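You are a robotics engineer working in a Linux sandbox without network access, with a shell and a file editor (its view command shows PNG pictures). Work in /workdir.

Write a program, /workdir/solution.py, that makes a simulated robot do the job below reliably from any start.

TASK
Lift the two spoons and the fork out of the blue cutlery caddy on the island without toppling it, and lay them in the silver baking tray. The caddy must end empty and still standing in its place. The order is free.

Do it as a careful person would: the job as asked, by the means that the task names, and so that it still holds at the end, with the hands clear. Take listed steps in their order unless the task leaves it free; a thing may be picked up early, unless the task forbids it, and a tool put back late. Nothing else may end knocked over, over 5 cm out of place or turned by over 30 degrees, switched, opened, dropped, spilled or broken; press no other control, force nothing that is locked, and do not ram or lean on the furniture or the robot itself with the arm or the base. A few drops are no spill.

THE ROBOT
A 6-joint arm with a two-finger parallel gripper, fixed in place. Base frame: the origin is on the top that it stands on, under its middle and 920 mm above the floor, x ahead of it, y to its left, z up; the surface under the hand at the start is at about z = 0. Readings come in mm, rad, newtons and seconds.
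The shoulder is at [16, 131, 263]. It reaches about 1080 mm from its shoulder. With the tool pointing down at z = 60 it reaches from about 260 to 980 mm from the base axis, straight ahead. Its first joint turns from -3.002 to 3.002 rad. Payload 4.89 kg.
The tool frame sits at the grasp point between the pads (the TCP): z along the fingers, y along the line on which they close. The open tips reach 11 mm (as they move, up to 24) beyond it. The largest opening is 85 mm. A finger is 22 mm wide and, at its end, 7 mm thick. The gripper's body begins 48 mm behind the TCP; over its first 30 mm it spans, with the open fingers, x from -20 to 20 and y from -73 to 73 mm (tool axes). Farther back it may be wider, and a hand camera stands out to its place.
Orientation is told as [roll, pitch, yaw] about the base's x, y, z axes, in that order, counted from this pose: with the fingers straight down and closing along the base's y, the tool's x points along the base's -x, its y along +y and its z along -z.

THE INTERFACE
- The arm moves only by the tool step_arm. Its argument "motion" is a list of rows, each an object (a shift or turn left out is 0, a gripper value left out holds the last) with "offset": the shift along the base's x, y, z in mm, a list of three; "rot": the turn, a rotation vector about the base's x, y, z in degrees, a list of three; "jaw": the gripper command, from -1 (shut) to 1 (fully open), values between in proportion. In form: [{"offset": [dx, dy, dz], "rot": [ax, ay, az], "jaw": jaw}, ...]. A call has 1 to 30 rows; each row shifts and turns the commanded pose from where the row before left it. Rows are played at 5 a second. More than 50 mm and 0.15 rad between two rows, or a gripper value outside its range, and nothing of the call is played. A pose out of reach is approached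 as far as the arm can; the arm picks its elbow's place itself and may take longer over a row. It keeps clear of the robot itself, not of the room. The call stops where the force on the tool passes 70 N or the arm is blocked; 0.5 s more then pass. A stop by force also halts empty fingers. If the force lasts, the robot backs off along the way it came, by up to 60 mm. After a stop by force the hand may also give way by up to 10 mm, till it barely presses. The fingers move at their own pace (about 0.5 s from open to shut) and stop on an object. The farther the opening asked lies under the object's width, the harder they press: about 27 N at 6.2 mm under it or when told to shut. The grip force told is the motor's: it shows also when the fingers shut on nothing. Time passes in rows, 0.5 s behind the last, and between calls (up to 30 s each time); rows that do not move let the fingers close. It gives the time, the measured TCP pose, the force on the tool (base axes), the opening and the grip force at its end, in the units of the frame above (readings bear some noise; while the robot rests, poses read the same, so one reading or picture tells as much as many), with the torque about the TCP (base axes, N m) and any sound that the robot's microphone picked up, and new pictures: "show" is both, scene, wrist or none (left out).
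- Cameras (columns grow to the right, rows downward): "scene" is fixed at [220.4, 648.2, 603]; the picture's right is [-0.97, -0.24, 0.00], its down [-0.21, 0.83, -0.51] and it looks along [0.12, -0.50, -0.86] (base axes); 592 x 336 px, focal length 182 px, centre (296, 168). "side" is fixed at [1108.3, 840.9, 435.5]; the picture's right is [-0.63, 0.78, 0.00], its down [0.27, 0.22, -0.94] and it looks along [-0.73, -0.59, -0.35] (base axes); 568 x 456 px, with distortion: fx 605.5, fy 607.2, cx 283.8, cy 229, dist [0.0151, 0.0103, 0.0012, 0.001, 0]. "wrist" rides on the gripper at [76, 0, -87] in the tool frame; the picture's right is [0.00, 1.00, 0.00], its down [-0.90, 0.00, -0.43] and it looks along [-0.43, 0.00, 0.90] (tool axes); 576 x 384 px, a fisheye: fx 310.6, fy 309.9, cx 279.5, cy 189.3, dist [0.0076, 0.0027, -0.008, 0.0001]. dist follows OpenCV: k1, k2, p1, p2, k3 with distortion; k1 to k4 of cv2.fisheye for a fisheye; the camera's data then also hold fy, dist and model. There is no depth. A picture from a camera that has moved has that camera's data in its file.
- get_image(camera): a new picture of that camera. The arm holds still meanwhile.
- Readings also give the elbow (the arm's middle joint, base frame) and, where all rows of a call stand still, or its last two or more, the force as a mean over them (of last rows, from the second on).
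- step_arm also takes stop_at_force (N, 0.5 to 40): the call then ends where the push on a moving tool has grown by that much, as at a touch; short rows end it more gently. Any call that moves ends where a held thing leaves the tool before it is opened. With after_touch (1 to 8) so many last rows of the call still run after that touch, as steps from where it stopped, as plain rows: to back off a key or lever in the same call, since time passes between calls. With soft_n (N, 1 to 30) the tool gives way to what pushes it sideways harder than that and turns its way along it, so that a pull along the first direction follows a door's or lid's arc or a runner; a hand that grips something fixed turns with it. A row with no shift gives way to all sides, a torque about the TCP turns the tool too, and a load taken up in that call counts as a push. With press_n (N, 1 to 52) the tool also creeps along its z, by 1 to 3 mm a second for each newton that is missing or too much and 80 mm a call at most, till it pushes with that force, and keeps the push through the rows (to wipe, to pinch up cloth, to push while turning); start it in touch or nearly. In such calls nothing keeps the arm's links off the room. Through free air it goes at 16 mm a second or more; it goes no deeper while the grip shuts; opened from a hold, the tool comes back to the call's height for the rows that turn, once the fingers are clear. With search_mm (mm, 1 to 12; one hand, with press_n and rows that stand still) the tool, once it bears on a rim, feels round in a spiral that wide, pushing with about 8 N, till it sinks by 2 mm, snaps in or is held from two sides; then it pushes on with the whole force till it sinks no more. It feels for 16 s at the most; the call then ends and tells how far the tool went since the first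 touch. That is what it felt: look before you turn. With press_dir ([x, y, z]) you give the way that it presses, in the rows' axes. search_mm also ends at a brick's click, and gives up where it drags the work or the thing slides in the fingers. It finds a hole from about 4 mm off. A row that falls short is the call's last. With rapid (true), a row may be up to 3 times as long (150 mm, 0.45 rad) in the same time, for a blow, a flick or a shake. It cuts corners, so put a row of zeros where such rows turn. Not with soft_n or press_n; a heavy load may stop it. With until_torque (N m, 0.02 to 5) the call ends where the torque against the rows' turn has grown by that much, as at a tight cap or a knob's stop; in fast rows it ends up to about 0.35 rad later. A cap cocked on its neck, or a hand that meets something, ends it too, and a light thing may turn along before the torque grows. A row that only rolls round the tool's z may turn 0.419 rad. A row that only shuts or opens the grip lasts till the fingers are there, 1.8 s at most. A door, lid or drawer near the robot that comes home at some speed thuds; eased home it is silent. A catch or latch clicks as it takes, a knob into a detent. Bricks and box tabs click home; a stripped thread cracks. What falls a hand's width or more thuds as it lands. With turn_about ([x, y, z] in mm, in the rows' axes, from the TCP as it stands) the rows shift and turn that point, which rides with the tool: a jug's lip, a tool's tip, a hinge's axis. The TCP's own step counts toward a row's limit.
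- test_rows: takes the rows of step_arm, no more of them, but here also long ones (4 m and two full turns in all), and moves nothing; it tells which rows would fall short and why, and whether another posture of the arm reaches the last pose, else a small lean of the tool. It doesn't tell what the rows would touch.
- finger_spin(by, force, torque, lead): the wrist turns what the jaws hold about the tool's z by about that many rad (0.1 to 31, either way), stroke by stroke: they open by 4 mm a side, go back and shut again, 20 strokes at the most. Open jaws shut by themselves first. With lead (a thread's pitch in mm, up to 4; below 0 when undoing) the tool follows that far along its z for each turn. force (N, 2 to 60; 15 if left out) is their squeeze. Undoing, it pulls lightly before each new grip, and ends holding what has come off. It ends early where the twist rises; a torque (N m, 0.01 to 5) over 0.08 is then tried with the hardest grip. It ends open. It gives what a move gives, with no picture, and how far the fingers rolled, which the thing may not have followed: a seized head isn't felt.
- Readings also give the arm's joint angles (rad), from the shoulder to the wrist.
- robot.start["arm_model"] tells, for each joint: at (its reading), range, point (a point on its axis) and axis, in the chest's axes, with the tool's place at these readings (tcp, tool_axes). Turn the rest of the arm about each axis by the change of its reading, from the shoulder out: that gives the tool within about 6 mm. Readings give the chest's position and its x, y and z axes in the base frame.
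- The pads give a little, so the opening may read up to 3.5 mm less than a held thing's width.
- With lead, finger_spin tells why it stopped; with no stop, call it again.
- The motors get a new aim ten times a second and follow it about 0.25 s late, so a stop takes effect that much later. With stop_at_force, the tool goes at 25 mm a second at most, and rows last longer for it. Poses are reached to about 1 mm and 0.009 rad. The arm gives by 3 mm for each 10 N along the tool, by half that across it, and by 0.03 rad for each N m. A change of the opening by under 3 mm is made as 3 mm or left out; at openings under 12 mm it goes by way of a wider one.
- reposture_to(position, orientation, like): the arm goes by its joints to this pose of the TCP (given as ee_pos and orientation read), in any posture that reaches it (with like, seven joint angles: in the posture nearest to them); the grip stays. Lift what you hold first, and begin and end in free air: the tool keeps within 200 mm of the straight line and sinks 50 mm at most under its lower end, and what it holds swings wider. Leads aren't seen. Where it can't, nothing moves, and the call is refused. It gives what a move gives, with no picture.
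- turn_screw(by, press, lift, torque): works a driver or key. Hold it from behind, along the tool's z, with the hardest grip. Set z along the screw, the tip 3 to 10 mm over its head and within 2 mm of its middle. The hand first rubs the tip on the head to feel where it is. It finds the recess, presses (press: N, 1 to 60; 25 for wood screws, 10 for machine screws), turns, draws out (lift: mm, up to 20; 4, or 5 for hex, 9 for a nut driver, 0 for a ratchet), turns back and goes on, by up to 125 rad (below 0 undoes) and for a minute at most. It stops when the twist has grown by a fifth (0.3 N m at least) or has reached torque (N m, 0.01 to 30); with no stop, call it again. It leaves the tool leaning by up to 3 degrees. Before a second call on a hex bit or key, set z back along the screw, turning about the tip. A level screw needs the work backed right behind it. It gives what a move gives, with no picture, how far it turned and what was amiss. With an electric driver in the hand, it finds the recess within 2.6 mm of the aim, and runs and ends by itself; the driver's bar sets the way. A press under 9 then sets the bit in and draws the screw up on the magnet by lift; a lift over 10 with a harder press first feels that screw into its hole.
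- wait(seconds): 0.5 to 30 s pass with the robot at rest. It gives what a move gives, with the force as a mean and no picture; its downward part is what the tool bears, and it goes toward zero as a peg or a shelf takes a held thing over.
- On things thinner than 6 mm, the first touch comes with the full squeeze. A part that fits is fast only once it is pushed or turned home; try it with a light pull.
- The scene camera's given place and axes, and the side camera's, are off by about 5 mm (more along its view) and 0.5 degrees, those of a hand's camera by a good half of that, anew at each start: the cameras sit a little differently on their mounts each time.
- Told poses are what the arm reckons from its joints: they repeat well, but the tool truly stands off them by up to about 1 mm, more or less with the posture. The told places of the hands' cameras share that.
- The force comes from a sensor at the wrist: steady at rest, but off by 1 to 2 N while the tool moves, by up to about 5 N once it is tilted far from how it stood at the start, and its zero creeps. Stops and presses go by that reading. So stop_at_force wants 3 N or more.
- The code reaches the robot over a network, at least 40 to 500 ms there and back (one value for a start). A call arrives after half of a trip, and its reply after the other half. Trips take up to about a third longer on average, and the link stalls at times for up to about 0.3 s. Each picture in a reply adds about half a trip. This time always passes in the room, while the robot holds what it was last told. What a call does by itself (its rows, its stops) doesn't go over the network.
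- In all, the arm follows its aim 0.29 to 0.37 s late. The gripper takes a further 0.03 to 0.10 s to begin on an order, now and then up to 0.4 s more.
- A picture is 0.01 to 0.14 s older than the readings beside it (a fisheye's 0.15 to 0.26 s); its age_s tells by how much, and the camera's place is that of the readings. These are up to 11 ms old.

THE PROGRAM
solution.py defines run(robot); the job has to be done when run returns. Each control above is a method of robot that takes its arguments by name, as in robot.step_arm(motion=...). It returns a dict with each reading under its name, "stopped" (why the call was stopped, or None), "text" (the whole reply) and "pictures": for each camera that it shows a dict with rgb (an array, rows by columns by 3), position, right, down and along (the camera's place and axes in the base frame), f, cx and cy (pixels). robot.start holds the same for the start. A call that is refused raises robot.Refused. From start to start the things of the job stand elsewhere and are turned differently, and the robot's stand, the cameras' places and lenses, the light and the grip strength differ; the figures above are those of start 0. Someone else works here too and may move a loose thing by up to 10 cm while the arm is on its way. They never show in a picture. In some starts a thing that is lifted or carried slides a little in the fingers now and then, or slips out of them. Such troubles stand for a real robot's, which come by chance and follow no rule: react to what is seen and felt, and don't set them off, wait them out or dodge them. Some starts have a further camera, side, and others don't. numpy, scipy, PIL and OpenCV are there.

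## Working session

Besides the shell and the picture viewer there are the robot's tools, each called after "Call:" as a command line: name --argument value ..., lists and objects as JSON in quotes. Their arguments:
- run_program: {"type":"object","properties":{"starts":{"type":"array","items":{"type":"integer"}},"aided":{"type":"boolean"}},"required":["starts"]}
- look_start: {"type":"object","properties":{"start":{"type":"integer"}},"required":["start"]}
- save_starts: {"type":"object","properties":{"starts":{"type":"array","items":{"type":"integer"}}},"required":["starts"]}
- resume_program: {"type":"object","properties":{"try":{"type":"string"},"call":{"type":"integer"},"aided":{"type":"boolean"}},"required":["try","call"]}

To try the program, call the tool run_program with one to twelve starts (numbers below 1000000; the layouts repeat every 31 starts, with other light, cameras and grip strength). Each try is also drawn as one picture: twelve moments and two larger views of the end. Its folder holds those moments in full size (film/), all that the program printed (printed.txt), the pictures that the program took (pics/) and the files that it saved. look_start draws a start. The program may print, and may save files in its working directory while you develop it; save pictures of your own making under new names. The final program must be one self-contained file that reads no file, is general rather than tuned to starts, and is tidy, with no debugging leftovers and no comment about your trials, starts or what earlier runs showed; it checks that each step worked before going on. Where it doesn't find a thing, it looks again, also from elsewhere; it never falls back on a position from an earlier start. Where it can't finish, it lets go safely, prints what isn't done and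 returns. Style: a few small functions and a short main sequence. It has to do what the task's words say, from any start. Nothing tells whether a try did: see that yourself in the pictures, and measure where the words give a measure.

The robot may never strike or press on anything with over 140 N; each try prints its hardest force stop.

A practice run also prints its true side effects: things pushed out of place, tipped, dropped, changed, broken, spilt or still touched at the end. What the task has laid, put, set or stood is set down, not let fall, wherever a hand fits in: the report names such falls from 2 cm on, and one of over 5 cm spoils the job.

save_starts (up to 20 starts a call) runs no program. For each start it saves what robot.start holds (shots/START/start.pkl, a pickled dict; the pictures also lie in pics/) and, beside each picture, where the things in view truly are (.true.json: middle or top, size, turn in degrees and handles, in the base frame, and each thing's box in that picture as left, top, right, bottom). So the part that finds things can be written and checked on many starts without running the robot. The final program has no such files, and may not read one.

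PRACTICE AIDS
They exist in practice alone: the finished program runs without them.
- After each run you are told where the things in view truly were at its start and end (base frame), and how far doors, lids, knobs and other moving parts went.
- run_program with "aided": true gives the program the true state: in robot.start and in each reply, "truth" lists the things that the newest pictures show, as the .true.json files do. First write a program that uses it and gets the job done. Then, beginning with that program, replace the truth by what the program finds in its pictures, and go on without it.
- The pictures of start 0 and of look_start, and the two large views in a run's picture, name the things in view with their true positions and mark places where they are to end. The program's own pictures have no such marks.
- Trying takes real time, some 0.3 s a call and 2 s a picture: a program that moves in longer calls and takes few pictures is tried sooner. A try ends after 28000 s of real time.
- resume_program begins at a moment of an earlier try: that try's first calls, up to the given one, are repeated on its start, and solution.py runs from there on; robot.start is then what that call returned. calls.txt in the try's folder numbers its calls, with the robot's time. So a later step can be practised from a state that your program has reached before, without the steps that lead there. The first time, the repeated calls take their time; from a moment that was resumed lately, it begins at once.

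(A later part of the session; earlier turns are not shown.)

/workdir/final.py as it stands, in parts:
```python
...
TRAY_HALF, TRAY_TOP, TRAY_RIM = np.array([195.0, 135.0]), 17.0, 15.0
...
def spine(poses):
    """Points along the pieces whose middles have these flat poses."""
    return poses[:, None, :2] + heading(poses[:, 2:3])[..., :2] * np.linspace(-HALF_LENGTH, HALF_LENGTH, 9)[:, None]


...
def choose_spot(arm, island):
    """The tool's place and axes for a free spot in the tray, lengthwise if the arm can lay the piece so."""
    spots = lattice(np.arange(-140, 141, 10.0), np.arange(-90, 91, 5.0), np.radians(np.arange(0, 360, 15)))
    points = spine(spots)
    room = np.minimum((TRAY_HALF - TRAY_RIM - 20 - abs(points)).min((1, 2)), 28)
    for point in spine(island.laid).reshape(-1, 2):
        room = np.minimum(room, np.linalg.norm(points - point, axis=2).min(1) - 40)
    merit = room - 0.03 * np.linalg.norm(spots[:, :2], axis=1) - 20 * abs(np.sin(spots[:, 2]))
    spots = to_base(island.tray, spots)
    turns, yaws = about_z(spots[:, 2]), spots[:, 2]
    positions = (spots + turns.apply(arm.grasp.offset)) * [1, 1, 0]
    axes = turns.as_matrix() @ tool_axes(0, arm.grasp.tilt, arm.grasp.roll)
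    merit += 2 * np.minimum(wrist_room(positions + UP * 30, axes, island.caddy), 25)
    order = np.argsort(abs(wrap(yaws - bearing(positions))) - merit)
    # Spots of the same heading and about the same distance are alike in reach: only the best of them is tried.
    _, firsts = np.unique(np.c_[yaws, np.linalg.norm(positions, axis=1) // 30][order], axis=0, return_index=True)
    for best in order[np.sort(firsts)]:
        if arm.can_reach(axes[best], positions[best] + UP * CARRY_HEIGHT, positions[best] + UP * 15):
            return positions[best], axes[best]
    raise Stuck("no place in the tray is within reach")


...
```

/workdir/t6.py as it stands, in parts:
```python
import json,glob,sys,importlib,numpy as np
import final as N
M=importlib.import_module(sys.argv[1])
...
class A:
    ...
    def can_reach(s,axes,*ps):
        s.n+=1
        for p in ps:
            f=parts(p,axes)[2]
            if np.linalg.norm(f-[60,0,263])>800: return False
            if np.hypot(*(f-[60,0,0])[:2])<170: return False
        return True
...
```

```bash
cd /workdir && sed -i 's/np.arange(-90, 91, 5.0), np.radians(np.arange(0, 360, 15)))/np.arange(-90, 91, 5.0), np.radians([0, 90, 180, 270]))/' final.py && python3 t6.py final | grep -E "^( 0| 1| 6| 7|12|21|26|27|30) "; sed -i 's/>800: return/>R: return/; s/^import final as N/import final as N\nR=float(sys.argv[2]) if len(sys.argv)>2 else 800/' t6.py; for R in 770 815; do echo $R; python3 t6.py final $R | grep -E "^( 0| 7|12|21|26|27|30) "; done
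```

```text
 0 r= 589 |    0    0   180 tw  115 low 161 mug 276 cad 334 n 1 |   -0   70   180 tw  112 low 161 mug 341 cad 346 n 1 |    0  -70   180 tw  118 low 161 mug 214 cad 334 n 1 
 1 r= 457 |    0    0   180 tw  -15 low 161 mug 172 cad  30 n 1 |   20   70   180 tw   -7 low 161 mug 132 cad  29 n 1 |    0  -70   180 tw  -22 low 161 mug 204 cad  61 n 1 
 6 r= 598 |  -10    0     0 tw  -73 low 161 mug  92 cad  30 n 1 |   -0  -70     0 tw  -70 low 161 mug 100 cad  40 n 1 |  -10   70     0 tw  -75 low 161 mug 150 cad  21 n 1 
 7 r= 695 |    0    0    90 tw   89 low 161 mug 386 cad 244 n 7 |  -50   -0    90 tw   89 low 161 mug 349 cad 249 n 1 |   50    0    90 tw   89 low 161 mug 425 cad 246 n 1 
12 r= 628 |    0    0  -180 tw    7 low 161 mug 476 cad 226 n 1 |    0  -70  -180 tw    1 low 161 mug 491 cad 278 n 1 |   -0   70  -180 tw   12 low 161 mug 468 cad 178 n 1 
21 r= 662 |    0    0     0 tw  -10 low 161 mug 391 cad  79 n 1 |    0  -70     0 tw   -5 low 161 mug 362 cad  31 n 1 |   -0   70     0 tw  -15 low 161 mug 426 cad 142 n 1 
26 r= 654 |    0    0  -180 tw   79 low 161 mug 485 cad 363 n 1 |    0  -70  -180 tw   78 low 161 mug 434 cad 354 n 1 |    0   70  -180 tw   80 low 161 mug 540 cad 380 n 1 
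27 r= 707 |  -60   90     0 tw   19 low 161 mug 377 cad 179 n 7 |  -70   65     0 tw   21 low 161 mug 368 cad 155 n 8 |  -80   40     0 tw   23 low 161 mug 361 cad 131 n 8 
30 r= 679 |    0    0  -180 tw  -36 low 161 mug 316 cad  78 n 1 |   10   70  -180 tw  -32 low 161 mug 261 cad  26 n 1 |    0  -70  -180 tw  -40 low 161 mug 368 cad 140 n 1 
770
 0 r= 589 |    0    0   180 tw  115 low 161 mug 276 cad 334 n 1 |   -0   70   180 tw  112 low 161 mug 341 cad 346 n 1 |    0  -70   180 tw  118 low 161 mug 214 cad 334 n 1 
 7 r= 695 |    0    0    90 tw   89 low 161 mug 386 cad 244 n 7 |  -50   -0    90 tw   89 low 161 mug 349 cad 249 n 1 | -100    0   -90 tw  -77 low 161 mug  85 cad  65 n 3 
12 r= 628 |   20    0  -180 tw    7 low 161 mug 455 cad 212 n 3 |   10  -70  -180 tw    1 low 161 mug 481 cad 271 n 2 |   30   70  -180 tw   13 low 161 mug 436 cad 156 n 3 
21 r= 662 |  -20    0     0 tw  -10 low 161 mug 372 cad  74 n 3 |  -10  -70     0 tw   -5 low 161 mug 352 cad  31 n 2 |  -30   65     0 tw  -16 low 161 mug 397 cad 132 n 3 
26 r= 654 |    0    0  -180 tw   79 low 161 mug 485 cad 363 n 1 |    0  -70  -180 tw   78 low 161 mug 434 cad 354 n 1 |    0   70  -180 tw   80 low 161 mug 540 cad 380 n 1 
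27 r= 707 |    0    0    90 tw  110 low 161 mug 293 cad 299 n 9 |   50   -0    90 tw  108 low 161 mug 343 cad 315 n 1 |  -50    0    90 tw  111 low 161 mug 244 cad 290 n 1 
30 r= 679 |    0    0  -180 tw  -36 low 161 mug 316 cad  78 n 1 |   10   70  -180 tw  -32 low 161 mug 261 cad  26 n 1 |    0  -70  -180 tw  -40 low 161 mug 368 cad 140 n 1 
815
 0 r= 589 |    0    0   180 tw  115 low 161 mug 276 cad 334 n 1 |   -0   70   180 tw  112 low 161 mug 341 cad 346 n 1 |    0  -70   180 tw  118 low 161 mug 214 cad 334 n 1 
 7 r= 695 |    0    0    90 tw   89 low 161 mug 386 cad 244 n 7 |  -50   -0    90 tw   89 low 161 mug 349 cad 249 n 1 |   50    0    90 tw   89 low 161 mug 425 cad 246 n 1 
12 r= 628 |    0    0  -180 tw    7 low 161 mug 476 cad 226 n 1 |    0  -70  -180 tw    1 low 161 mug 491 cad 278 n 1 |   -0   70  -180 tw   12 low 161 mug 468 cad 178 n 1 
21 r= 662 |    0    0     0 tw  -10 low 161 mug 391 cad  79 n 1 |    0  -70     0 tw   -5 low 161 mug 362 cad  31 n 1 |   -0   70     0 tw  -15 low 161 mug 426 cad 142 n 1 
26 r= 654 |    0    0  -180 tw   79 low 161 mug 485 cad 363 n 1 |    0  -70  -180 tw   78 low 161 mug 434 cad 354 n 1 |    0   70  -180 tw   80 low 161 mug 540 cad 380 n 1 
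27 r= 707 |  -40   60     0 tw   21 low 161 mug 400 cad 173 n 5 |  -60   10     0 tw   25 low 161 mug 386 cad 127 n 6 |  -30   90     0 tw   18 low 161 mug 408 cad 200 n 7 
30 r= 679 |    0    0  -180 tw  -36 low 161 mug 316 cad  78 n 1 |   10   70  -180 tw  -32 low 161 mug 261 cad  26 n 1 |    0  -70  -180 tw  -40 low 161 mug 368 cad 140 n 1 
```

```bash
cd /workdir && python3 - <<'E'
s=open('final.py').read()
def rep(a,b):
    global s
    assert s.count(a)==1,(a,s.count(a))
    s=s.replace(a,b)
rep('''    room = np.minimum((TRAY_HALF - TRAY_RIM - 20 - abs(points)).min((1, 2)), 28)
    for point in spine(island.laid).reshape(-1, 2):
        room = np.minimum(room, np.linalg.norm(points - point, axis=2).min(1) - 40)
    merit = room - 0.03 * np.linalg.norm(spots[:, :2], axis=1) - 20 * abs(np.sin(spots[:, 2]))
''','''    to_rim = (TRAY_HALF - TRAY_RIM - abs(points)).min((1, 2), initial=25)
    to_pieces = np.linalg.norm(points[:, :, None] - spine(island.laid).reshape(-1, 2), axis=3).min((1, 2), initial=68)
    merit = 2 * to_rim + to_pieces - 0.1 * np.linalg.norm(spots[:, :2], axis=1) - 5 * abs(np.sin(spots[:, 2]))
''')
open('final.py','w').write(s)
E
python3 t6.py final;  for R in 770 815; do echo $R; python3 t6.py final $R | grep -E "^( 7|12|21|27|30) "; done
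```

```text
 0 r= 589 |    0    0   180 tw  115 low 161 mug 276 cad 334 n 1 |   -0   70   180 tw  112 low 161 mug 341 cad 346 n 1 |    0  -70   180 tw  118 low 161 mug 214 cad 334 n 1 
 1 r= 457 |    0    0   180 tw  -15 low 161 mug 172 cad  30 n 1 |    0  -70   180 tw  -22 low 161 mug 204 cad  61 n 1 |   20   70   180 tw   -7 low 161 mug 132 cad  29 n 1 
 2 r= 525 |    0    0  -180 tw   45 low 161 mug 533 cad 367 n 1 |    0  -70  -180 tw   40 low 161 mug 513 cad 387 n 1 |   -0   70  -180 tw   49 low 161 mug 559 cad 355 n 1 
 3 r= 609 |    0    0     0 tw  -19 low 161 mug 418 cad  59 n 1 |    0   70     0 tw  -25 low 161 mug 456 cad 122 n 1 |   50  -70     0 tw  -12 low 161 mug 434 cad  30 n 1 
4 ?
 5 r= 407 |    0    0  -180 tw    6 low 161 mug 424 cad 302 n 1 |   -0  -70  -180 tw   -2 low 161 mug 451 cad 359 n 1 |    0   70  -180 tw   14 low 161 mug 404 cad 247 n 1 
 6 r= 598 |    0    0  -180 tw   93 low 161 mug 330 cad 339 n 1 |   -0  -70     0 tw  -70 low 161 mug 100 cad  40 n 1 |  -10   70     0 tw  -75 low 161 mug 150 cad  21 n 1 
 7 r= 695 |    0    0    90 tw   89 low 161 mug 386 cad 244 n 6 |  -70    0   -90 tw  -77 low 161 mug  82 cad  37 n 1 |   70   -0    90 tw   89 low 161 mug 441 cad 248 n 1 
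 8 r= 396 |    0    0  -180 tw   73 low 161 mug 412 cad 514 n 1 |   -0  -70  -180 tw   70 low 161 mug 383 cad 523 n 1 |   -0   70  -180 tw   75 low 161 mug 448 cad 511 n 1 
 9 r= 561 |    0    0     0 tw  -37 low 161 mug 167 cad  26 n 1 |    0  -70     0 tw  -31 low 161 mug 130 cad  31 n 1 |    0   70     0 tw  -42 low 161 mug 213 cad  45 n 1 
10 r= 398 |    0    0   180 tw  -31 low 161 mug 126 cad 127 n 1 |   -0   70   180 tw  -23 low 161 mug  88 cad 116 n 1 |    0  -70   180 tw  -38 low 161 mug 123 cad 156 n 1 
11 r= 387 |    0    0     0 tw  -28 low 161 mug 142 cad 122 n 1 |    0  -70     0 tw  -20 low 161 mug 130 cad  84 n 1 |   -0   70     0 tw  -36 low 161 mug 201 cad 136 n 1 
12 r= 628 |    0    0  -180 tw    7 low 161 mug 476 cad 226 n 1 |    0  -70  -180 tw    1 low 161 mug 491 cad 278 n 1 |   -0   70  -180 tw   12 low 161 mug 468 cad 178 n 1 
13 r= 476 |    0    0  -180 tw   13 low 161 mug 261 cad 306 n 1 |    0  -70  -180 tw    6 low 161 mug 276 cad 362 n 1 |   -0   70  -180 tw   20 low 161 mug 256 cad 252 n 1 
14 r= 451 |    0    0  -180 tw  -46 low 161 mug 118 cad 147 n 1 |    0   70  -180 tw  -39 low 161 mug 107 cad 140 n 1 |    0  -70  -180 tw  -51 low 161 mug 113 cad 150 n 1 
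15 r= 575 |    0    0  -180 tw   12 low 161 mug 385 cad 250 n 1 |    0  -70  -180 tw    6 low 161 mug 403 cad 307 n 1 |   -0   70  -180 tw   18 low 161 mug 376 cad 196 n 1 
16 r= 330 |    0    0  -180 tw   43 low 161 mug 377 cad 400 n 1 |    0  -70  -180 tw   34 low 161 mug 373 cad 435 n 1 |    0   70  -180 tw   50 low 161 mug 389 cad 369 n 1 
17 r= 615 |    0    0     0 tw  -80 low 161 mug  82 cad  88 n 1 |   -0  -70     0 tw  -79 low 161 mug  89 cad 120 n 1 |    0   70     0 tw  -81 low 161 mug  92 cad  74 n 1 
18 r= 442 |    0    0   180 tw  -45 low 161 mug 306 cad 551 n 1 |    0   70   180 tw  -39 low 161 mug 357 cad 579 n 1 |    0  -70   180 tw  -50 low 161 mug 257 cad 528 n 1 
19 r= 452 |    0    0     0 tw  -50 low 161 mug 118 cad 153 n 1 |    0  -70     0 tw  -44 low 161 mug 122 cad 138 n 1 |   -0   70     0 tw  -54 low 161 mug 185 cad 148 n 1 
20 r= 429 |    0    0     0 tw   12 low 161 mug 442 cad 275 n 1 |    0   70     0 tw    4 low 161 mug 461 cad 329 n 1 |   -0  -70     0 tw   20 low 161 mug 429 cad 225 n 1 
21 r= 662 |    0    0     0 tw  -10 low 161 mug 391 cad  79 n 1 |    0  -70     0 tw   -5 low 161 mug 362 cad  31 n 1 |   -0   70     0 tw  -15 low 161 mug 426 cad 142 n 1 
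22 r= 407 |    0    0     0 tw  -24 low 161 mug 161 cad 162 n 1 |    0  -70     0 tw  -16 low 161 mug 130 cad 118 n 1 |   -0   70     0 tw  -31 low 161 mug 203 cad 214 n 1 
23 r= 510 |    0    0  -180 tw   -8 low 161 mug 373 cad  66 n 1 |    0   70  -180 tw   -1 low 161 mug 350 cad  32 n 1 |    0  -70  -180 tw  -15 low 161 mug 404 cad 128 n 1 
24 r= 590 |    0    0     0 tw    2 low 161 mug 354 cad  93 n 1 |    0   70     0 tw   -4 low 161 mug 373 cad 153 n 1 |    0  -70     0 tw    8 low 161 mug 344 cad  35 n 1 
25 r= 455 |    0    0     0 tw   60 low 161 mug 388 cad 494 n 1 |    0   70     0 tw   55 low 161 mug 371 cad 516 n 1 |    0  -70     0 tw   63 low 161 mug 413 cad 478 n 1 
26 r= 654 |    0    0  -180 tw   79 low 161 mug 485 cad 363 n 1 |    0  -70  -180 tw   78 low 161 mug 434 cad 354 n 1 |    0   70  -180 tw   80 low 161 mug 540 cad 380 n 1 
27 r= 707 |    0    0    90 tw  110 low 161 mug 293 cad 299 n 7 |   70    0    90 tw  108 low 161 mug 363 cad 322 n 1 |  -70   -0    90 tw  112 low 161 mug 225 cad 288 n 1 
28 r= 580 |   -0  -10  -180 tw  -25 low 161 mug 290 cad  28 n 1 |    0  -80  -180 tw  -31 low 161 mug 330 cad  90 n 1 |    0   60  -180 tw  -19 low 161 mug 258 cad  28 n 1 
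29 r= 413 |    0    0     0 tw  -13 low 161 mug 130 cad 151 n 1 |    0  -70     0 tw   -4 low 161 mug 131 cad 106 n 1 |   -0   70     0 tw  -20 low 161 mug 128 cad 175 n 1 
30 r= 679 |    0    0  -180 tw  -36 low 161 mug 316 cad  78 n 1 |   10   70  -180 tw  -32 low 161 mug 261 cad  26 n 1 |    0  -70  -180 tw  -40 low 161 mug 368 cad 140 n 1 
770
 7 r= 695 |    0    0    90 tw   89 low 161 mug 386 cad 244 n 6 |  -70    0   -90 tw  -77 low 161 mug  82 cad  37 n 1 | -140   -0   -90 tw  -76 low 161 mug  64 cad 103 n 4 
12 r= 628 |   20    0  -180 tw    7 low 161 mug 455 cad 212 n 3 |   10  -70  -180 tw    1 low 161 mug 481 cad 271 n 2 |   30   70  -180 tw   13 low 161 mug 436 cad 156 n 3 
21 r= 662 |  -20    0     0 tw  -10 low 161 mug 372 cad  74 n 3 |  -10  -70     0 tw   -5 low 161 mug 352 cad  31 n 2 |  -40   70     0 tw  -16 low 161 mug 392 cad 135 n 4 
27 r= 707 |    0    0    90 tw  110 low 161 mug 293 cad 299 n 7 |   70    0    90 tw  108 low 161 mug 363 cad 322 n 1 |  -70   -0    90 tw  112 low 161 mug 225 cad 288 n 1 
30 r= 679 |    0    0  -180 tw  -36 low 161 mug 316 cad  78 n 1 |   10   70  -180 tw  -32 low 161 mug 261 cad  26 n 1 |    0  -70  -180 tw  -40 low 161 mug 368 cad 140 n 1 
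815
 7 r= 695 |    0    0    90 tw   89 low 161 mug 386 cad 244 n 6 |  -70    0   -90 tw  -77 low 161 mug  82 cad  37 n 1 |   70   -0    90 tw   89 low 161 mug 441 cad 248 n 1 
12 r= 628 |    0    0  -180 tw    7 low 161 mug 476 cad 226 n 1 |    0  -70  -180 tw    1 low 161 mug 491 cad 278 n 1 |   -0   70  -180 tw   12 low 161 mug 468 cad 178 n 1 
21 r= 662 |    0    0     0 tw  -10 low 161 mug 391 cad  79 n 1 |    0  -70     0 tw   -5 low 161 mug 362 cad  31 n 1 |   -0   70     0 tw  -15 low 161 mug 426 cad 142 n 1 
27 r= 707 |  -50   35     0 tw   23 low 161 mug 392 cad 150 n 5 |  120   -0    90 tw  107 low 161 mug 412 cad 345 n 7 |  -40   90     0 tw   18 low 161 mug 398 cad 193 n 4 
30 r= 679 |    0    0  -180 tw  -36 low 161 mug 316 cad  78 n 1 |   10   70  -180 tw  -32 low 161 mug 261 cad  26 n 1 |    0  -70  -180 tw  -40 low 161 mug 368 cad 140 n 1 
```

```bash
cd /workdir && wc final.py && awk 'length>120' final.py | head && cat final.py
```

```text
  755  4589 36638 final.py
"""Takes the two spoons and the fork out of the cutlery caddy and lays them in the baking tray.

Everything is found with the wrist camera, by fitting the things' outlines to several pictures.
Lengths are in mm and angles in rad; a flat pose is (x, y, yaw) in the base frame.
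"""
from collections import namedtuple

import cv2
import numpy as np
from scipy.spatial.transform import Rotation

UP = np.array([0.0, 0.0, 1.0])
FINGERS_DOWN = np.diag([-1.0, 1.0, -1.0])
RNG = np.random.default_rng(0)

CADDY_HALF, WALL, DIVIDER_TOP, WALL_TOP = 60.0, 5.0, 117.0, 125.0
GABLE = [(-60, 125), (-32, 141.5), (0, 148), (32, 141.5), (60, 125)]
TRAY_HALF, TRAY_TOP, TRAY_RIM = np.array([195.0, 135.0]), 17.0, 15.0
HEAD_TO_MIDDLE, HEAD_TO_FOOT, HALF_LENGTH = 69.0, 164.0, 95.0
FILLED_HEIGHT, CLUTTER_HEIGHT = 200.0, 110.0
TOOL_LENGTH, WRIST_LINK, WRIST_ASIDE, WRIST_RADIUS = 242.0, 100.0, 130.0, 50.0
PIECES, ATTEMPTS = 3, 14
LAYING_TILT, LAYING_ROLL = np.radians([-38, 20])
WIDE, CARRY_HEIGHT, LOOK_HEIGHT = 85.0, 250.0, 270.0
NEAREST_UPRIGHT, LOOK_RADII = 370.0, (410.0, 820.0)

# The tool's pose on a piece and its way out; then its tilt, roll and offset from the piece's middle when laying it.
Grasp = namedtuple("Grasp", "position axes way_out tilt roll offset")


class Stuck(Exception):
    """The job cannot be carried on."""


# ---------------------------------------------------------------- geometry

def unit(v):
    return v / np.linalg.norm(v, axis=-1, keepdims=True)


def heading(angle):
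    return np.stack([np.cos(angle), np.sin(angle), np.zeros_like(angle)], -1)


def bearing(point):
    return np.arctan2(point[..., 1], point[..., 0])


def wrap(angle):
    return (angle + np.pi) % (2 * np.pi) - np.pi


def about_z(angle):
    return Rotation.from_rotvec(np.multiply.outer(angle, UP))


def lattice(*ranges):
    return np.stack(np.meshgrid(*ranges, indexing="ij"), -1).reshape(-1, len(ranges))


def to_base(frame, poses):
    """Flat poses given in a flat frame, in the base frame."""
    return about_z(frame[2]).apply(poses) + frame


def from_base(frame, poses):
    return about_z(-frame[2]).apply(poses - frame)


def spine(poses):
    """Points along the pieces whose middles have these flat poses."""
    return poses[:, None, :2] + heading(poses[:, 2:3])[..., :2] * np.linspace(-HALF_LENGTH, HALF_LENGTH, 9)[:, None]


def strokes(polylines, step):
    """Cuts polylines into short strokes: an array of (start, end) pairs."""
    cuts = []
    for corners in map(np.array, polylines):
        for a, b in zip(corners[:-1], corners[1:]):
            points = np.linspace(a, b, max(1, round(np.linalg.norm(b - a) / step)) + 1)
            cuts += zip(points[:-1], points[1:])
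    return np.array(cuts)


def caddy_outline():
    lines = []
    for side in (-1, 1):
        for out in (CADDY_HALF - 0.5, CADDY_HALF - WALL + 0.5):
            lines.append([(x, side * out, z) for x, z in GABLE])
            lines.append([(side * out, -55, WALL_TOP), (side * out, 55, WALL_TOP)])
        lines.append([(side * 1.5, -55, DIVIDER_TOP), (side * 1.5, 55, DIVIDER_TOP)])
        lines.append([(-55, side * 1.5, DIVIDER_TOP), (55, side * 1.5, DIVIDER_TOP)])
    return strokes(lines, 16)


def tray_outline(margin=0.0, z=TRAY_TOP):
    (x, y), (far_x, far_y) = TRAY_HALF - 20, TRAY_HALF + margin
    lines = [[(-x, side * far_y, z), (x, side * far_y, z)] for side in (-1, 1)]
    return strokes(lines + [[(side * far_x, -y, z), (side * far_x, y, z)] for side in (-1, 1)], 20)


def cutlery_outlines():
    """Outlines with the origin in the head, x from handle to head and z through the face."""
    turn = np.linspace(-2.85, 2.85, 27)
    spoon = [np.c_[31.5 * np.cos(turn) - 5, 20 * np.sin(turn), 4 + 0 * turn]]
    fork = []
    for side in (-1, 1):
        spoon.append([(-HEAD_TO_FOOT, 7.5 * side, -2), (-37, 3.5 * side, -2)])
        fork.append([(x, y * side, 0) for x, y in ((-HEAD_TO_FOOT, 7.5), (-32, 3.5), (-16, 12.5), (26, 12.5))])
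        fork += [[(-6, y * side, 0), (26, y * side, 0)] for y in (2, 5.3, 9.2)]
    return {"spoon": strokes(spoon, 11), "fork": strokes(fork, 11)}


def hand_points():
    """Points that fill the fingers, the knuckles, the body and the camera, in the tool's frame."""
    boxes = ((-11, 11, 28, -20, 22), (-20, 20, 73, -78, -20), (-45, 45, 50, -170, -78), (45, 105, 30, -115, -60))
    return np.concatenate([lattice(np.linspace(x0, x1, 5), np.linspace(-y, y, 7), np.linspace(z0, z1, 4))
                           for x0, x1, y, z0, z1 in boxes])


CADDY, CUTLERY, HAND = caddy_outline(), cutlery_outlines(), hand_points()
TRAY = [tray_outline(margin) for margin in (0, -7, 7)]
# Lying pieces, each with a handicap: a fork on its edge is a mere line, which many things resemble.
LYING = [(outline * [1, 1, 0] + [HEAD_TO_MIDDLE, 0, 0], 0.0) for outline in CUTLERY.values()]
LYING.append((strokes([[(-HALF_LENGTH, y, 0), (HALF_LENGTH, y, 0)] for y in (-1.8, 1.8)], 11), 0.22))


def placed(outline, origins, axes):
    lines = outline.reshape(-1, 3).astype(np.float32) @ axes.transpose(0, 2, 1).astype(np.float32)
    return (lines + origins[:, None].astype(np.float32)).reshape(len(origins), -1, 2, 3)


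def upright(outline, poses, z=0.0):
    """An outline at each of the flat poses."""
    return placed(outline, np.c_[poses[:, :2], np.full(len(poses), z)], about_z(poses[:, 2]).as_matrix())


# ---------------------------------------------------------------- seeing

class View:
    """A wrist picture with its camera, its edge directions and its colour classes."""

    def __init__(self, picture, opening, mounting_error):
        self.camera = picture
        self.axes = np.c_[picture["right"], picture["down"], picture["along"]].astype(np.float32)
        self.origin = np.float32(picture["position"] + self.axes @ mounting_error)
        rgb = cv2.GaussianBlur(picture["rgb"].astype(np.float32), (0, 0), 0.7)
        rows, columns = np.indices(rgb.shape[:2])
        clear = (rows < picture["cy"] + 24) | (abs(columns - picture["cx"]) < opening - 5)
        gx, gy = cv2.Sobel(rgb, -1, 1, 0) / 8, cv2.Sobel(rgb, -1, 0, 1) / 8
        contrast = cv2.GaussianBlur((gx * gx + gy * gy).sum(2), (0, 0), 2.5) + 8
        edges = np.dstack([(gy * gy - gx * gx).sum(2), -2 * (gx * gy).sum(2)]) / contrast[..., None]
        edges /= np.maximum(1, np.linalg.norm(edges, axis=2, keepdims=True) / 1.5)
        self.set_edges(edges * clear[..., None])
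        r, g, b = rgb.transpose(2, 0, 1) + 4
        teal = (g > 1.13 * r) & (b > 0.9 * g) & (g - r > 0.5 * (b - r))
        grey = np.clip((0.3 - abs(r - b) / (r + b)) / 0.08, -1, 1)
        self.colours = (np.dstack([teal, grey, clear]) * clear[..., None]).astype(np.float32)

    def set_edges(self, edges):
        self.raw = edges.astype(np.float32)
        self.edges = [cv2.GaussianBlur(self.raw, (0, 0), blur) for blur in (0.6, 1.6, 3.2)]

    def erase(self, lines):
        """Forgets the edges that run along these strokes."""
        known = np.zeros_like(self.raw)
        for u, v in zip(*self.project(lines)):
            double = 2 * float(np.arctan2(v[1] - v[0], u[1] - u[0]))
            ends = [(round(x), round(y)) for x, y in zip(u, v)]
            cv2.line(known, *ends, (np.cos(double), np.sin(double)), 5)
        along = (known * self.raw).sum(2) > 0.7 * np.linalg.norm(self.raw, axis=2)
        self.set_edges(self.raw * ~along[..., None])

    def project(self, points):
        """The fisheye's columns and rows of base-frame points."""
        cam = self.camera
        x, y, z = ((points.astype(np.float32) - self.origin).reshape(-1, 3) @ self.axes).T
        radius = np.sqrt(x * x + y * y) + np.float32(1e-6)
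        angle = np.arctan2(radius, z)
        scale = angle * np.polyval(np.float32([*cam["dist"][::-1], 1]), np.minimum(angle * angle, 1.5)) / radius
        u, v = float(cam["f"]) * scale * x + float(cam["cx"]), float(cam["fy"]) * scale * y + float(cam["cy"])
        return u.reshape(points.shape[:-1]), v.reshape(points.shape[:-1])

    def colours_at(self, points):
        return cv2.remap(self.colours, *self.project(points), cv2.INTER_LINEAR)

    def support(self, lines, blur):
        """How well the picture's edges run along each stroke."""
        u, v = self.project(lines)
        du, dv = u[..., 1] - u[..., 0], v[..., 1] - v[..., 0]
        edge = cv2.remap(self.edges[blur], u[..., 0] + du / 2, v[..., 0] + dv / 2, cv2.INTER_LINEAR)
        return (edge[..., 0] * (du * du - dv * dv) + edge[..., 1] * 2 * du * dv) / (du * du + dv * dv + 4)


def colours(views, points):
    """Teal, grey and visibility at the points, each a mean over the views that show the point."""
    total = sum(view.colours_at(points) for view in views)
    return np.moveaxis(total / np.maximum(total[..., 2:], 1), -1, 0)


def support(views, lines, blur, witnesses=1):
    """The edge support of each stroke, as a mean over the views that show it, but at least over so many."""
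    shown = sum(view.colours_at(lines.mean(-2))[..., 2] for view in views)
    return sum(view.support(lines, blur) for view in views) / np.maximum(shown, witnesses)


def match(views, lines, blur):
    return np.mean([view.support(lines, blur).mean(1) for view in views], 0)


def plane(centre, half, cell, z):
    ticks = np.arange(-half, half + 1, cell)
    return lattice(centre[0] + ticks, centre[1] + ticks, [z]).reshape(len(ticks), len(ticks), 3)


def best_fit(score, guesses, step, keep=12):
    """Maximises score(poses, blur): the best guesses are refined on ever sharper edges."""
    values = np.concatenate([score(guesses[i:i + 1500], 2) for i in range(0, len(guesses), 1500)])
    poses = guesses[np.argsort(-values)[:keep]]
    for blur, size in ((2, 1), (2, .6), (1, .6), (1, .4), (1, .3), (0, .2), (0, .15), (0, .1), (0, .06)):
        shifts = RNG.normal(size=(len(poses), 48, len(step))) * step * size
        shifts[:, 0] = 0
        trials = poses[:, None] + shifts
        values = score(trials.reshape(-1, len(step)), blur).reshape(len(poses), -1)
        poses = trials[np.arange(len(poses)), values.argmax(1)]
    return poses[values.max(1).argmax()], values.max()


def fit_caddy(views, near=(0, 0), within=1000):
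    """The caddy's flat pose and the quality of the fit."""
    grid = plane(near, within, 10, DIVIDER_TOP)
    teal = cv2.blur(colours(views, grid)[0], (11, 11)) * (np.linalg.norm(grid[..., :2] - near[:2], axis=2) < within)
    x, y, _ = grid.reshape(-1, 3)[teal.argmax()]
    shifts = np.arange(-60, 61, 4)
    guesses = lattice(x + shifts, y + shifts, np.radians(np.arange(0, 180, 6)))
    pose, _ = best_fit(lambda poses, blur: match(views, upright(CADDY, poses), blur), guesses, [3, 3, 0.05])
    return pose, support(views, upright(CADDY, pose[None]), 0).mean()


def calibrate(views, caddy):
    """Refits the caddy together with the camera's mounting error, by which it corrects the views."""
    def score(poses, blur):
        lines = upright(CADDY, poses)
        return np.mean([match([view], lines - (poses[:, 3:] @ view.axes.T)[:, None, None], blur) for view in views], 0)

    shifts = np.arange(-6, 7, 3.0)
    guesses = lattice([0], [0], [0, np.pi / 2], shifts, shifts, shifts) + np.r_[caddy, 0, 0, 0]
    pose, _ = best_fit(score, guesses, [2, 2, 0.02, 2, 2, 3])
    for view in views:
        view.origin += view.axes @ pose[3:]
    return pose[:3], pose[3:], min(match([view], upright(CADDY, pose[None]), 0)[0] for view in views)


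def caddy_in_place(view, caddy):
    """Whether the view still shows the caddy at this pose, and no better elsewhere."""
    shifts = np.arange(-4, 5, 2)
    quality = match([view], upright(CADDY, caddy + lattice(shifts, shifts, [-0.03, 0, 0.03])), 0).max()
    return quality > max(0.18, 0.65 * fit_caddy([view], caddy, 160)[1])


def tray_match(views, poses, blur):
    """How well the views show an edge round the tray, with grey inside it and none outside."""
    rim, inner, outer = (upright(outline, poses) for outline in TRAY)
    step = colours(views, inner.mean(2))[1] - colours(views, outer.mean(2))[1]
    return (0.4 * support(views, rim, blur) + 0.3 * step).mean(1)


def fit_tray(views, near=(0, 0), within=950):
    """The tray's flat pose and the quality of the fit."""
    grid = plane(near, within + 270, 10, TRAY_TOP)
    grey, allowed = colours(views, grid)[1], np.linalg.norm(grid[..., :2] - near[:2], axis=2) < within
    guesses = []
    for yaw in np.radians(np.arange(0, 180, 4)):
        out = (abs(plane((0, 0), 270, 10, 0) @ about_z(yaw).as_matrix())[..., :2] - TRAY_HALF).max(2)
        inside, ring = (out < -5) & (out > -60), (out > 5) & (out < 35)
        response = cv2.filter2D(grey, -1, inside / inside.sum() - ring / ring.sum())
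        guesses += [(x, y, yaw) for x, y, _ in grid[allowed][np.argsort(-response[allowed])[:60]]]
    return best_fit(lambda poses, blur: tray_match(views, poses, blur), np.array(guesses), [6, 6, 0.04])


def tray_in_place(view, tray):
    """Whether the view still shows the tray at this pose, and no better elsewhere."""
    shifts = np.arange(-8, 9, 2)
    quality = tray_match([view], tray + lattice(shifts, shifts, np.linspace(-0.02, 0.02, 5)), 0).max()
    return quality > max(0.25, 0.82 * fit_tray([view], tray, 160)[1])


def standing_frames(poses):
    """Head points and axes in the caddy's frame, from poses (head x, y, foot x, y, roll)."""
    span = poses[:, :2] - poses[:, 2:4]
    rise = np.sqrt(np.maximum(HEAD_TO_FOOT ** 2 - (span ** 2).sum(1), 1))
    along = unit(np.c_[span, rise])
    face = unit(np.cross(along, heading(poses[:, 4])))
    return np.c_[poses[:, :2], rise + WALL + 1], np.stack([along, np.cross(face, along), face], -1)


def fit_standing(views, caddy, kind, cell):
    """Head point, axes and quality of one kind of cutlery standing in the compartment with the signs cell."""
    turn, shift = about_z(caddy[2]).as_matrix(), np.r_[caddy[:2], 0]
    outline = CUTLERY[kind]
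    weight = np.where(outline[:, 0, 0] > -38, 1.0, 0.6)

    def score(poses, blur):
        heads, axes = standing_frames(poses)
        local = placed(outline, heads, axes)[:, :, 0]
        lines = placed(outline, heads @ turn.T + shift, turn @ axes)
        total, facing = [], []
        for view in views:
            eye = np.float32((view.origin - shift) @ turn)
            ray = eye - local
            mouth = (local + ray * ((DIVIDER_TOP - local[..., 2:]) / ray[..., 2:]))[..., :2] * np.float32(cell)
            shown = (local[..., 2] > DIVIDER_TOP) | (np.maximum(abs(mouth[..., 0] - 28), abs(mouth[..., 1] - 28)) < 26)
            total.append((view.support(lines, blur) * shown) @ weight / weight.sum())
            facing.append(np.minimum(abs((unit(eye - heads) * axes[..., 2]).sum(1)) / 0.6, 1) + 0.05)
        neck = poses[:, 2:4] + axes[:, :2, 0] / axes[:, 2:, 0] * (DIVIDER_TOP - WALL)
        astray = np.maximum(abs(np.c_[neck * cell, poses[:, 2:4] * cell] - 28.5) - 27, 0).sum(1)
        return np.average(total, 0, facing) - 0.02 * astray
< truncated lines 320-446 >
        poses = [self.pose()] + [(position, axes) for position in positions]
        rows = [row for start, goal in zip(poses, poses[1:]) for row in rows_between(start, goal, 200, 0.4)]
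        return "would fall short" not in self.robot.test_rows(motion=rows)["text"]

    def play(self, rows, **options):
        """Plays rows, and notes where a held piece is lost."""
        held = self.holds()
        self.state = self.robot.step_arm(motion=rows, **options)
        if held and not self.holds():
            self.slips.append(self.pose()[0])

    def move(self, position, axes, step=44, **options):
        """Tells whether the tool got there."""
        for _ in range(5):
            rows = rows_between(self.pose(), (position, axes), step)
            self.play(rows[:30], **options)
            if len(rows) <= 30 or self.state["stopped"]:
                break
        return np.linalg.norm(self.pose()[0] - position) < 4

    def travel(self, position, axes):
        """Moves through free air; where the robot's own body is in the way, by a detour farther out."""
        if self.move(position, axes) or self.state["stopped"]:
            return not self.state["stopped"]
        for point, turned in (self.pose(), (position, axes)):
            self.move(580 * heading(bearing(point)) + UP * max(point[2], LOOK_HEIGHT), turned)
        return self.move(position, axes)

    def shift(self, offset, step=44, **options):
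        position, axes = self.pose()
        return self.move(position + offset, axes, step, **options)

    def rise_to(self, height):
        if self.pose()[0][2] < height - 5:
            self.shift(UP * (height - self.pose()[0][2]))

    def grip(self, opening, rise=0.0):
        self.state = self.robot.step_arm(motion=[{"jaw": 2 * opening / WIDE - 1, "offset": [0.0, 0.0, rise]}])

    def look(self):
        self.play([{}])
        picture = self.robot.get_image(camera="wrist")["pictures"]["wrist"]
        return View(picture, self.state["width"], self.mounting_error)

    def look_round(self, centre, count):
        """So many pictures from over the centre, with the tool turned to another side for each."""
        self.rise_to(CARRY_HEIGHT)
        if not self.holds():
            self.grip(WIDE)
        position = heading(bearing(centre[:2])) * np.clip(np.hypot(*centre[:2]), *LOOK_RADII) + UP * LOOK_HEIGHT
        twists = ((np.arange(count) + 0.5) / count - 0.5) * 2 * np.pi
        views = []
        for twist in twists * (1 if posture(*self.pose())[3] < 0 else -1):
            self.travel(position, tool_axes(bearing(position) + twist))
            views.append(self.look())
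        return views


# ---------------------------------------------------------------- finding the things

class Island:
    """What is known of the things: the caddy's and the tray's poses, and the laid pieces in the tray's frame."""

    def __init__(self):
        self.caddy = self.tray = None
        self.laid = np.empty((0, 3))

    def in_tray(self, pieces):
        return (abs(spine(from_base(self.tray, pieces[:, :3]))) < TRAY_HALF - 8).all((1, 2))


def survey(arm, island):
    """Finds the caddy and the tray in a fan of pictures from high up."""
    arm.rise_to(380)
    for radius, height, bearings in ((500, 480, (-55, 0, 55)), (600, 400, (-70, -25, 25, 70))):
        views = []
        for angle in np.radians(bearings) * (1 if arm.pose()[0][1] < 0 else -1):
            for tilt in (-0.3, 0.25):
                arm.travel(radius * heading(angle) + UP * height, tool_axes(angle, tilt))
                views.append(arm.look())
        (caddy, caddy_quality), (tray, tray_quality) = fit_caddy(views), fit_tray(views)
        if caddy_quality > 0.25 and tray_quality > 0.35:
            island.caddy, island.tray = caddy, tray
            return
    raise Stuck("the caddy and the tray were not both found")


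def inspect_caddy(arm, island):
    """Looks into the caddy from all round; gives the pieces that stand in it."""
    for _ in range(3):
        views = arm.look_round(island.caddy, 6)
        caddy, correction, quality = calibrate(views, fit_caddy(views, island.caddy, 200)[0])
        centred = np.linalg.norm((caddy - island.caddy)[:2]) < 25
        island.caddy = caddy
        if centred and quality > 0.45:
            arm.mounting_error += correction
            return find_standing(views, caddy)
        if centred:
            survey(arm, island)
    raise Stuck("the caddy could not be made out from near by")


def inspect_tray(arm, island):
    """Looks at the tray from all round and notes the pieces that lie within its rim."""
    for _ in range(3):
        views = arm.look_round(island.tray, 4)
        tray, quality = fit_tray(views, island.tray, 200)
        centred = np.linalg.norm((tray - island.tray)[:2]) < 40
        island.tray = tray
        if centred and quality > 0.4:
            pieces = find_lying(views, tray, tray)
            island.laid = from_base(tray, pieces[island.in_tray(pieces), :3])
            return
        if quality <= 0.4:
            survey(arm, island)
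    raise Stuck("the tray could not be made out from near by")


def find_stray(arm, island):
    """Searches for a piece outside the tray, first where one was lost; gives it and the pieces near it.

    A faint sighting counts only if a look from straight above confirms it.
    """
    ends = np.array([island.caddy, island.tray])
    ring = [end + 250 * heading(angle) for end in ends for angle in np.radians([45, 135, 225, 315])]
    places = arm.slips[::-1] + list(np.linspace(*ends, 3)) + [place for place in ring if -1.15 < bearing(place) < 1.65]
    for place in places:
        pieces = find_lying(arm.look_round(place, 4), island.tray, place)
        for guess in pieces[~island.in_tray(pieces)]:
            near = pieces if guess[5] > 0.45 else find_lying(arm.look_round(guess, 4), island.tray, guess)
            same = np.flatnonzero((np.linalg.norm(near[:, :2] - guess[:2], axis=1) < 40) & ~island.in_tray(near))
            if len(same):
                return near[same[0]], np.delete(near, same[0], 0)
    return None


# ---------------------------------------------------------------- picking and laying

def head_grasp(head, frame, side):
    """A grasp on the faces of a standing piece's head, the fingers slanting down and outward (side 1) or inward."""
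    along, across = frame[:, 0], side * frame[:, 1] * np.sign(frame[:2, 1] @ head[:2])
    x, z = unit(-along - across), unit(across - along)
    offset = (HEAD_TO_MIDDLE + 6, -8, 0)
    return Grasp(head - 10 * z, np.c_[x, np.cross(z, x), z], along, LAYING_TILT, LAYING_ROLL, offset)


def pick_standing(arm, island, pieces, misses):
    """Lifts the highest piece out of the caddy; after a miss, another piece or side is tried."""
    pieces = sorted(pieces, key=lambda piece: -piece[0][2])
    grasps = [head_grasp(*piece, side) for side in (1, -1) for piece in pieces]
    grasps = [grasps[(misses + i) % len(grasps)] for i in range(len(grasps))]
    grasp = next((g for g in grasps if arm.can_reach(g.axes, g.position + 70 * g.way_out, g.position)), None)
    if grasp is None:
        raise Stuck("the pieces in the caddy are out of reach")
    arm.grasp = grasp
    arm.grip(19)
    if not arm.move(grasp.position + 70 * grasp.way_out, grasp.axes) or not caddy_in_place(arm.look(), island.caddy):
        return False
    if arm.move(grasp.position, grasp.axes, 20, stop_at_force=4):
        arm.grip(0)
    if not arm.holds():
        arm.grip(19)
        arm.shift(70 * grasp.way_out, 20)
        return False
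    arm.shift(190 * unit(grasp.way_out + UP), 25)
    return True


def handle_grasps(piece):
    """Grasps from above on the edges of a lying piece's handle."""
    (middle,), (frame,) = lying_frames(piece[None])
    for way, spot, tilt in lattice([1, -1], np.arange(-80, 21, 10), np.radians([0, -20, -35])):
        axes, turned = tool_axes(0, tilt), frame * [way, way, 1]
        offset = [way * spot, 0, 0] - 22 * axes[:, 2]
        yield Grasp(middle + turned @ offset, turned @ axes, UP, tilt, 0.0, offset * [1, 0, 0])


def wrist_room(positions, axes, caddy):
    """How far the wrist and the forearm's end stay from the filled caddy, and above anything else on the island."""
    wrist = positions - TOOL_LENGTH * axes[..., 2]
    radius = np.maximum(np.linalg.norm(wrist[..., :2], axis=-1), WRIST_ASIDE)
    sideways = heading(bearing(wrist) + np.arccos(WRIST_ASIDE / radius))
    housing = wrist + WRIST_LINK * unit(np.cross(sideways, axes[..., 2]))
    parts = np.stack([wrist, housing, housing - WRIST_ASIDE * sideways])
    beside = np.linalg.norm(parts[..., :2] - caddy[:2], axis=-1) - np.hypot(CADDY_HALF, CADDY_HALF)
    gaps = np.minimum(np.maximum(beside, parts[..., 2] - FILLED_HEIGHT), parts[..., 2] - CLUTTER_HEIGHT)
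    return gaps.min(0) - WRIST_RADIUS


def room_for(grasp, island, others):
    """How far the hand and wrist stay from things, and the tips from the tray's rim and from other pieces."""
    hand = HAND @ grasp.axes.T + grasp.position
    tips = hand[HAND[:, 2] == HAND[:, 2].max()]
    caddy = np.maximum(abs(from_base(island.caddy, hand)[:, :2]).max(1) - CADDY_HALF, hand[:, 2] - GABLE[2][1])
    rim = abs((abs(from_base(island.tray, tips)[:, :2]) - TRAY_HALF).max(1) + TRAY_RIM / 2) - TRAY_RIM / 2
    pieces = np.linalg.norm(spine(others).reshape(-1, 1, 2) - tips[:, :2], axis=2) - 12
    wrist = wrist_room(grasp.position, grasp.axes, island.caddy)
    return min(caddy.min(), rim.min(), wrist, max(pieces.min(initial=np.inf), 0))


def pick_lying(arm, island, piece, others):
    """Lifts a lying piece by its handle, as near to its middle as there is room."""
    rooms = [(room_for(grasp, island, others), grasp) for grasp in handle_grasps(piece)]
    ranked = sorted((option for option in rooms if option[0] > -3), key=lambda option: (
        0.05 * abs(option[1].offset[0]) - 10 * option[1].tilt - min(option[0], 12) + RNG.normal()))
    grasp = next((g for _, g in ranked if arm.can_reach(g.axes, g.position + UP * 230, g.position)), None)
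    if grasp is None:
        raise Stuck("a piece lies where the hand cannot get at it")
    arm.grasp = grasp
    arm.grip(28)
    if arm.move(grasp.position + UP * 230, grasp.axes) and arm.move(grasp.position + UP * 130, grasp.axes):
        arm.move(grasp.position - UP * 6, grasp.axes, 8, stop_at_force=4)
        if arm.pose()[0][2] < grasp.position[2] + 10:
            arm.grip(0, rise=0.5)
    if not (arm.holds() and arm.state["width"] < 17):
        arm.grip(28)
    elif arm.state["width"] < 5:
        arm.grasp = grasp._replace(roll=LAYING_ROLL)
    arm.shift(UP * 100, 20)
    return arm.holds()


def choose_spot(arm, island):
    """The tool's place and axes for a free spot in the tray, lengthwise if the arm can lay the piece so."""
    spots = lattice(np.arange(-140, 141, 10.0), np.arange(-90, 91, 5.0), np.radians([0, 90, 180, 270]))
    points = spine(spots)
    to_rim = (TRAY_HALF - TRAY_RIM - abs(points)).min((1, 2), initial=25)
    to_pieces = np.linalg.norm(points[:, :, None] - spine(island.laid).reshape(-1, 2), axis=3).min((1, 2), initial=68)
    merit = 2 * to_rim + to_pieces - 0.1 * np.linalg.norm(spots[:, :2], axis=1) - 5 * abs(np.sin(spots[:, 2]))
    spots = to_base(island.tray, spots)
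    turns, yaws = about_z(spots[:, 2]), spots[:, 2]
    positions = (spots + turns.apply(arm.grasp.offset)) * [1, 1, 0]
    axes = turns.as_matrix() @ tool_axes(0, arm.grasp.tilt, arm.grasp.roll)
    merit += 2 * np.minimum(wrist_room(positions + UP * 30, axes, island.caddy), 25)
    order = np.argsort(abs(wrap(yaws - bearing(positions))) - merit)
    # Spots of the same heading and about the same distance are alike in reach: only the best of them is tried.
    _, firsts = np.unique(np.c_[yaws, np.linalg.norm(positions, axis=1) // 30][order], axis=0, return_index=True)
    for best in order[np.sort(firsts)]:
        if arm.can_reach(axes[best], positions[best] + UP * CARRY_HEIGHT, positions[best] + UP * 15):
            return positions[best], axes[best]
    raise Stuck("no place in the tray is within reach")


def set_down(arm, position, axes, highest):
    """Lowers the held piece till it touches, and lets it go if the tool is then under the height highest."""
    if arm.move(position + UP * 70, axes) and arm.holds():
        arm.move(position + UP * 15, axes, 5, stop_at_force=4)
    if arm.pose()[0][2] < highest:
        arm.grip(26, rise=3.0)
    # A piece is let go on its edge: leaving toward the lower finger, the upper one tips it flat.
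    arm.shift(30 * unit(UP - 3.3 * axes[2, 1] * axes[:, 1]), 8)


def lay(arm, island):
    """Carries the held piece to the tray and lays it there, unless it is lost on the way."""
    for attempt in range(4):
        arm.rise_to(CARRY_HEIGHT)
        position, axes = choose_spot(arm, island)
        if arm.holds() and arm.travel(position + UP * CARRY_HEIGHT, axes):
            if attempt > 1 or tray_in_place(arm.look(), island.tray):
                set_down(arm, position, axes, 50 + 10 * attempt)
        if not arm.holds():
            return
        inspect_tray(arm, island)
    raise Stuck("a piece could not be set down in the tray")


def let_go(arm, island):
    """Sets a piece that is still held down where the tray was last seen, and lifts the hand clear."""
    arm.rise_to(CARRY_HEIGHT)
    if arm.holds():
        position = heading(bearing(island.tray)) * max(np.hypot(*island.tray[:2]), NEAREST_UPRIGHT)
        axes = tool_axes(bearing(position) - np.pi / 2, arm.grasp.tilt, arm.grasp.roll)
        arm.travel(position + UP * CARRY_HEIGHT, axes)
        set_down(arm, position, axes, np.inf)
        arm.rise_to(CARRY_HEIGHT)


# ---------------------------------------------------------------- the job

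def move_cutlery(arm, island):
    """Moves piece after piece, till the caddy is seen empty and all of them are seen in the tray."""
    survey(arm, island)
    misses = 0
    for _ in range(ATTEMPTS):
        if standing := inspect_caddy(arm, island):
            picked = pick_standing(arm, island, standing, misses // 2)
        elif len(island.laid) == PIECES:
            return
        elif stray := find_stray(arm, island):
            picked = pick_lying(arm, island, *stray)
        else:
            inspect_tray(arm, island)
            if len(island.laid) == PIECES:
                return
            raise Stuck("the caddy is empty, but a piece was not found")
        misses = 0 if picked else misses + 1
        if arm.holds():
            lay(arm, island)
            inspect_tray(arm, island)
    raise Stuck("too many attempts failed")


def run(robot):
    arm, island = Arm(robot), Island()
    try:
        move_cutlery(arm, island)
        print("Done: the caddy stands empty and the three pieces lie in the tray.")
    except (Stuck, robot.Refused) as trouble:
        let_go(arm, island)
        print(f"Not done: {trouble}; {len(island.laid)} of {PIECES} pieces were seen in the tray.")
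```

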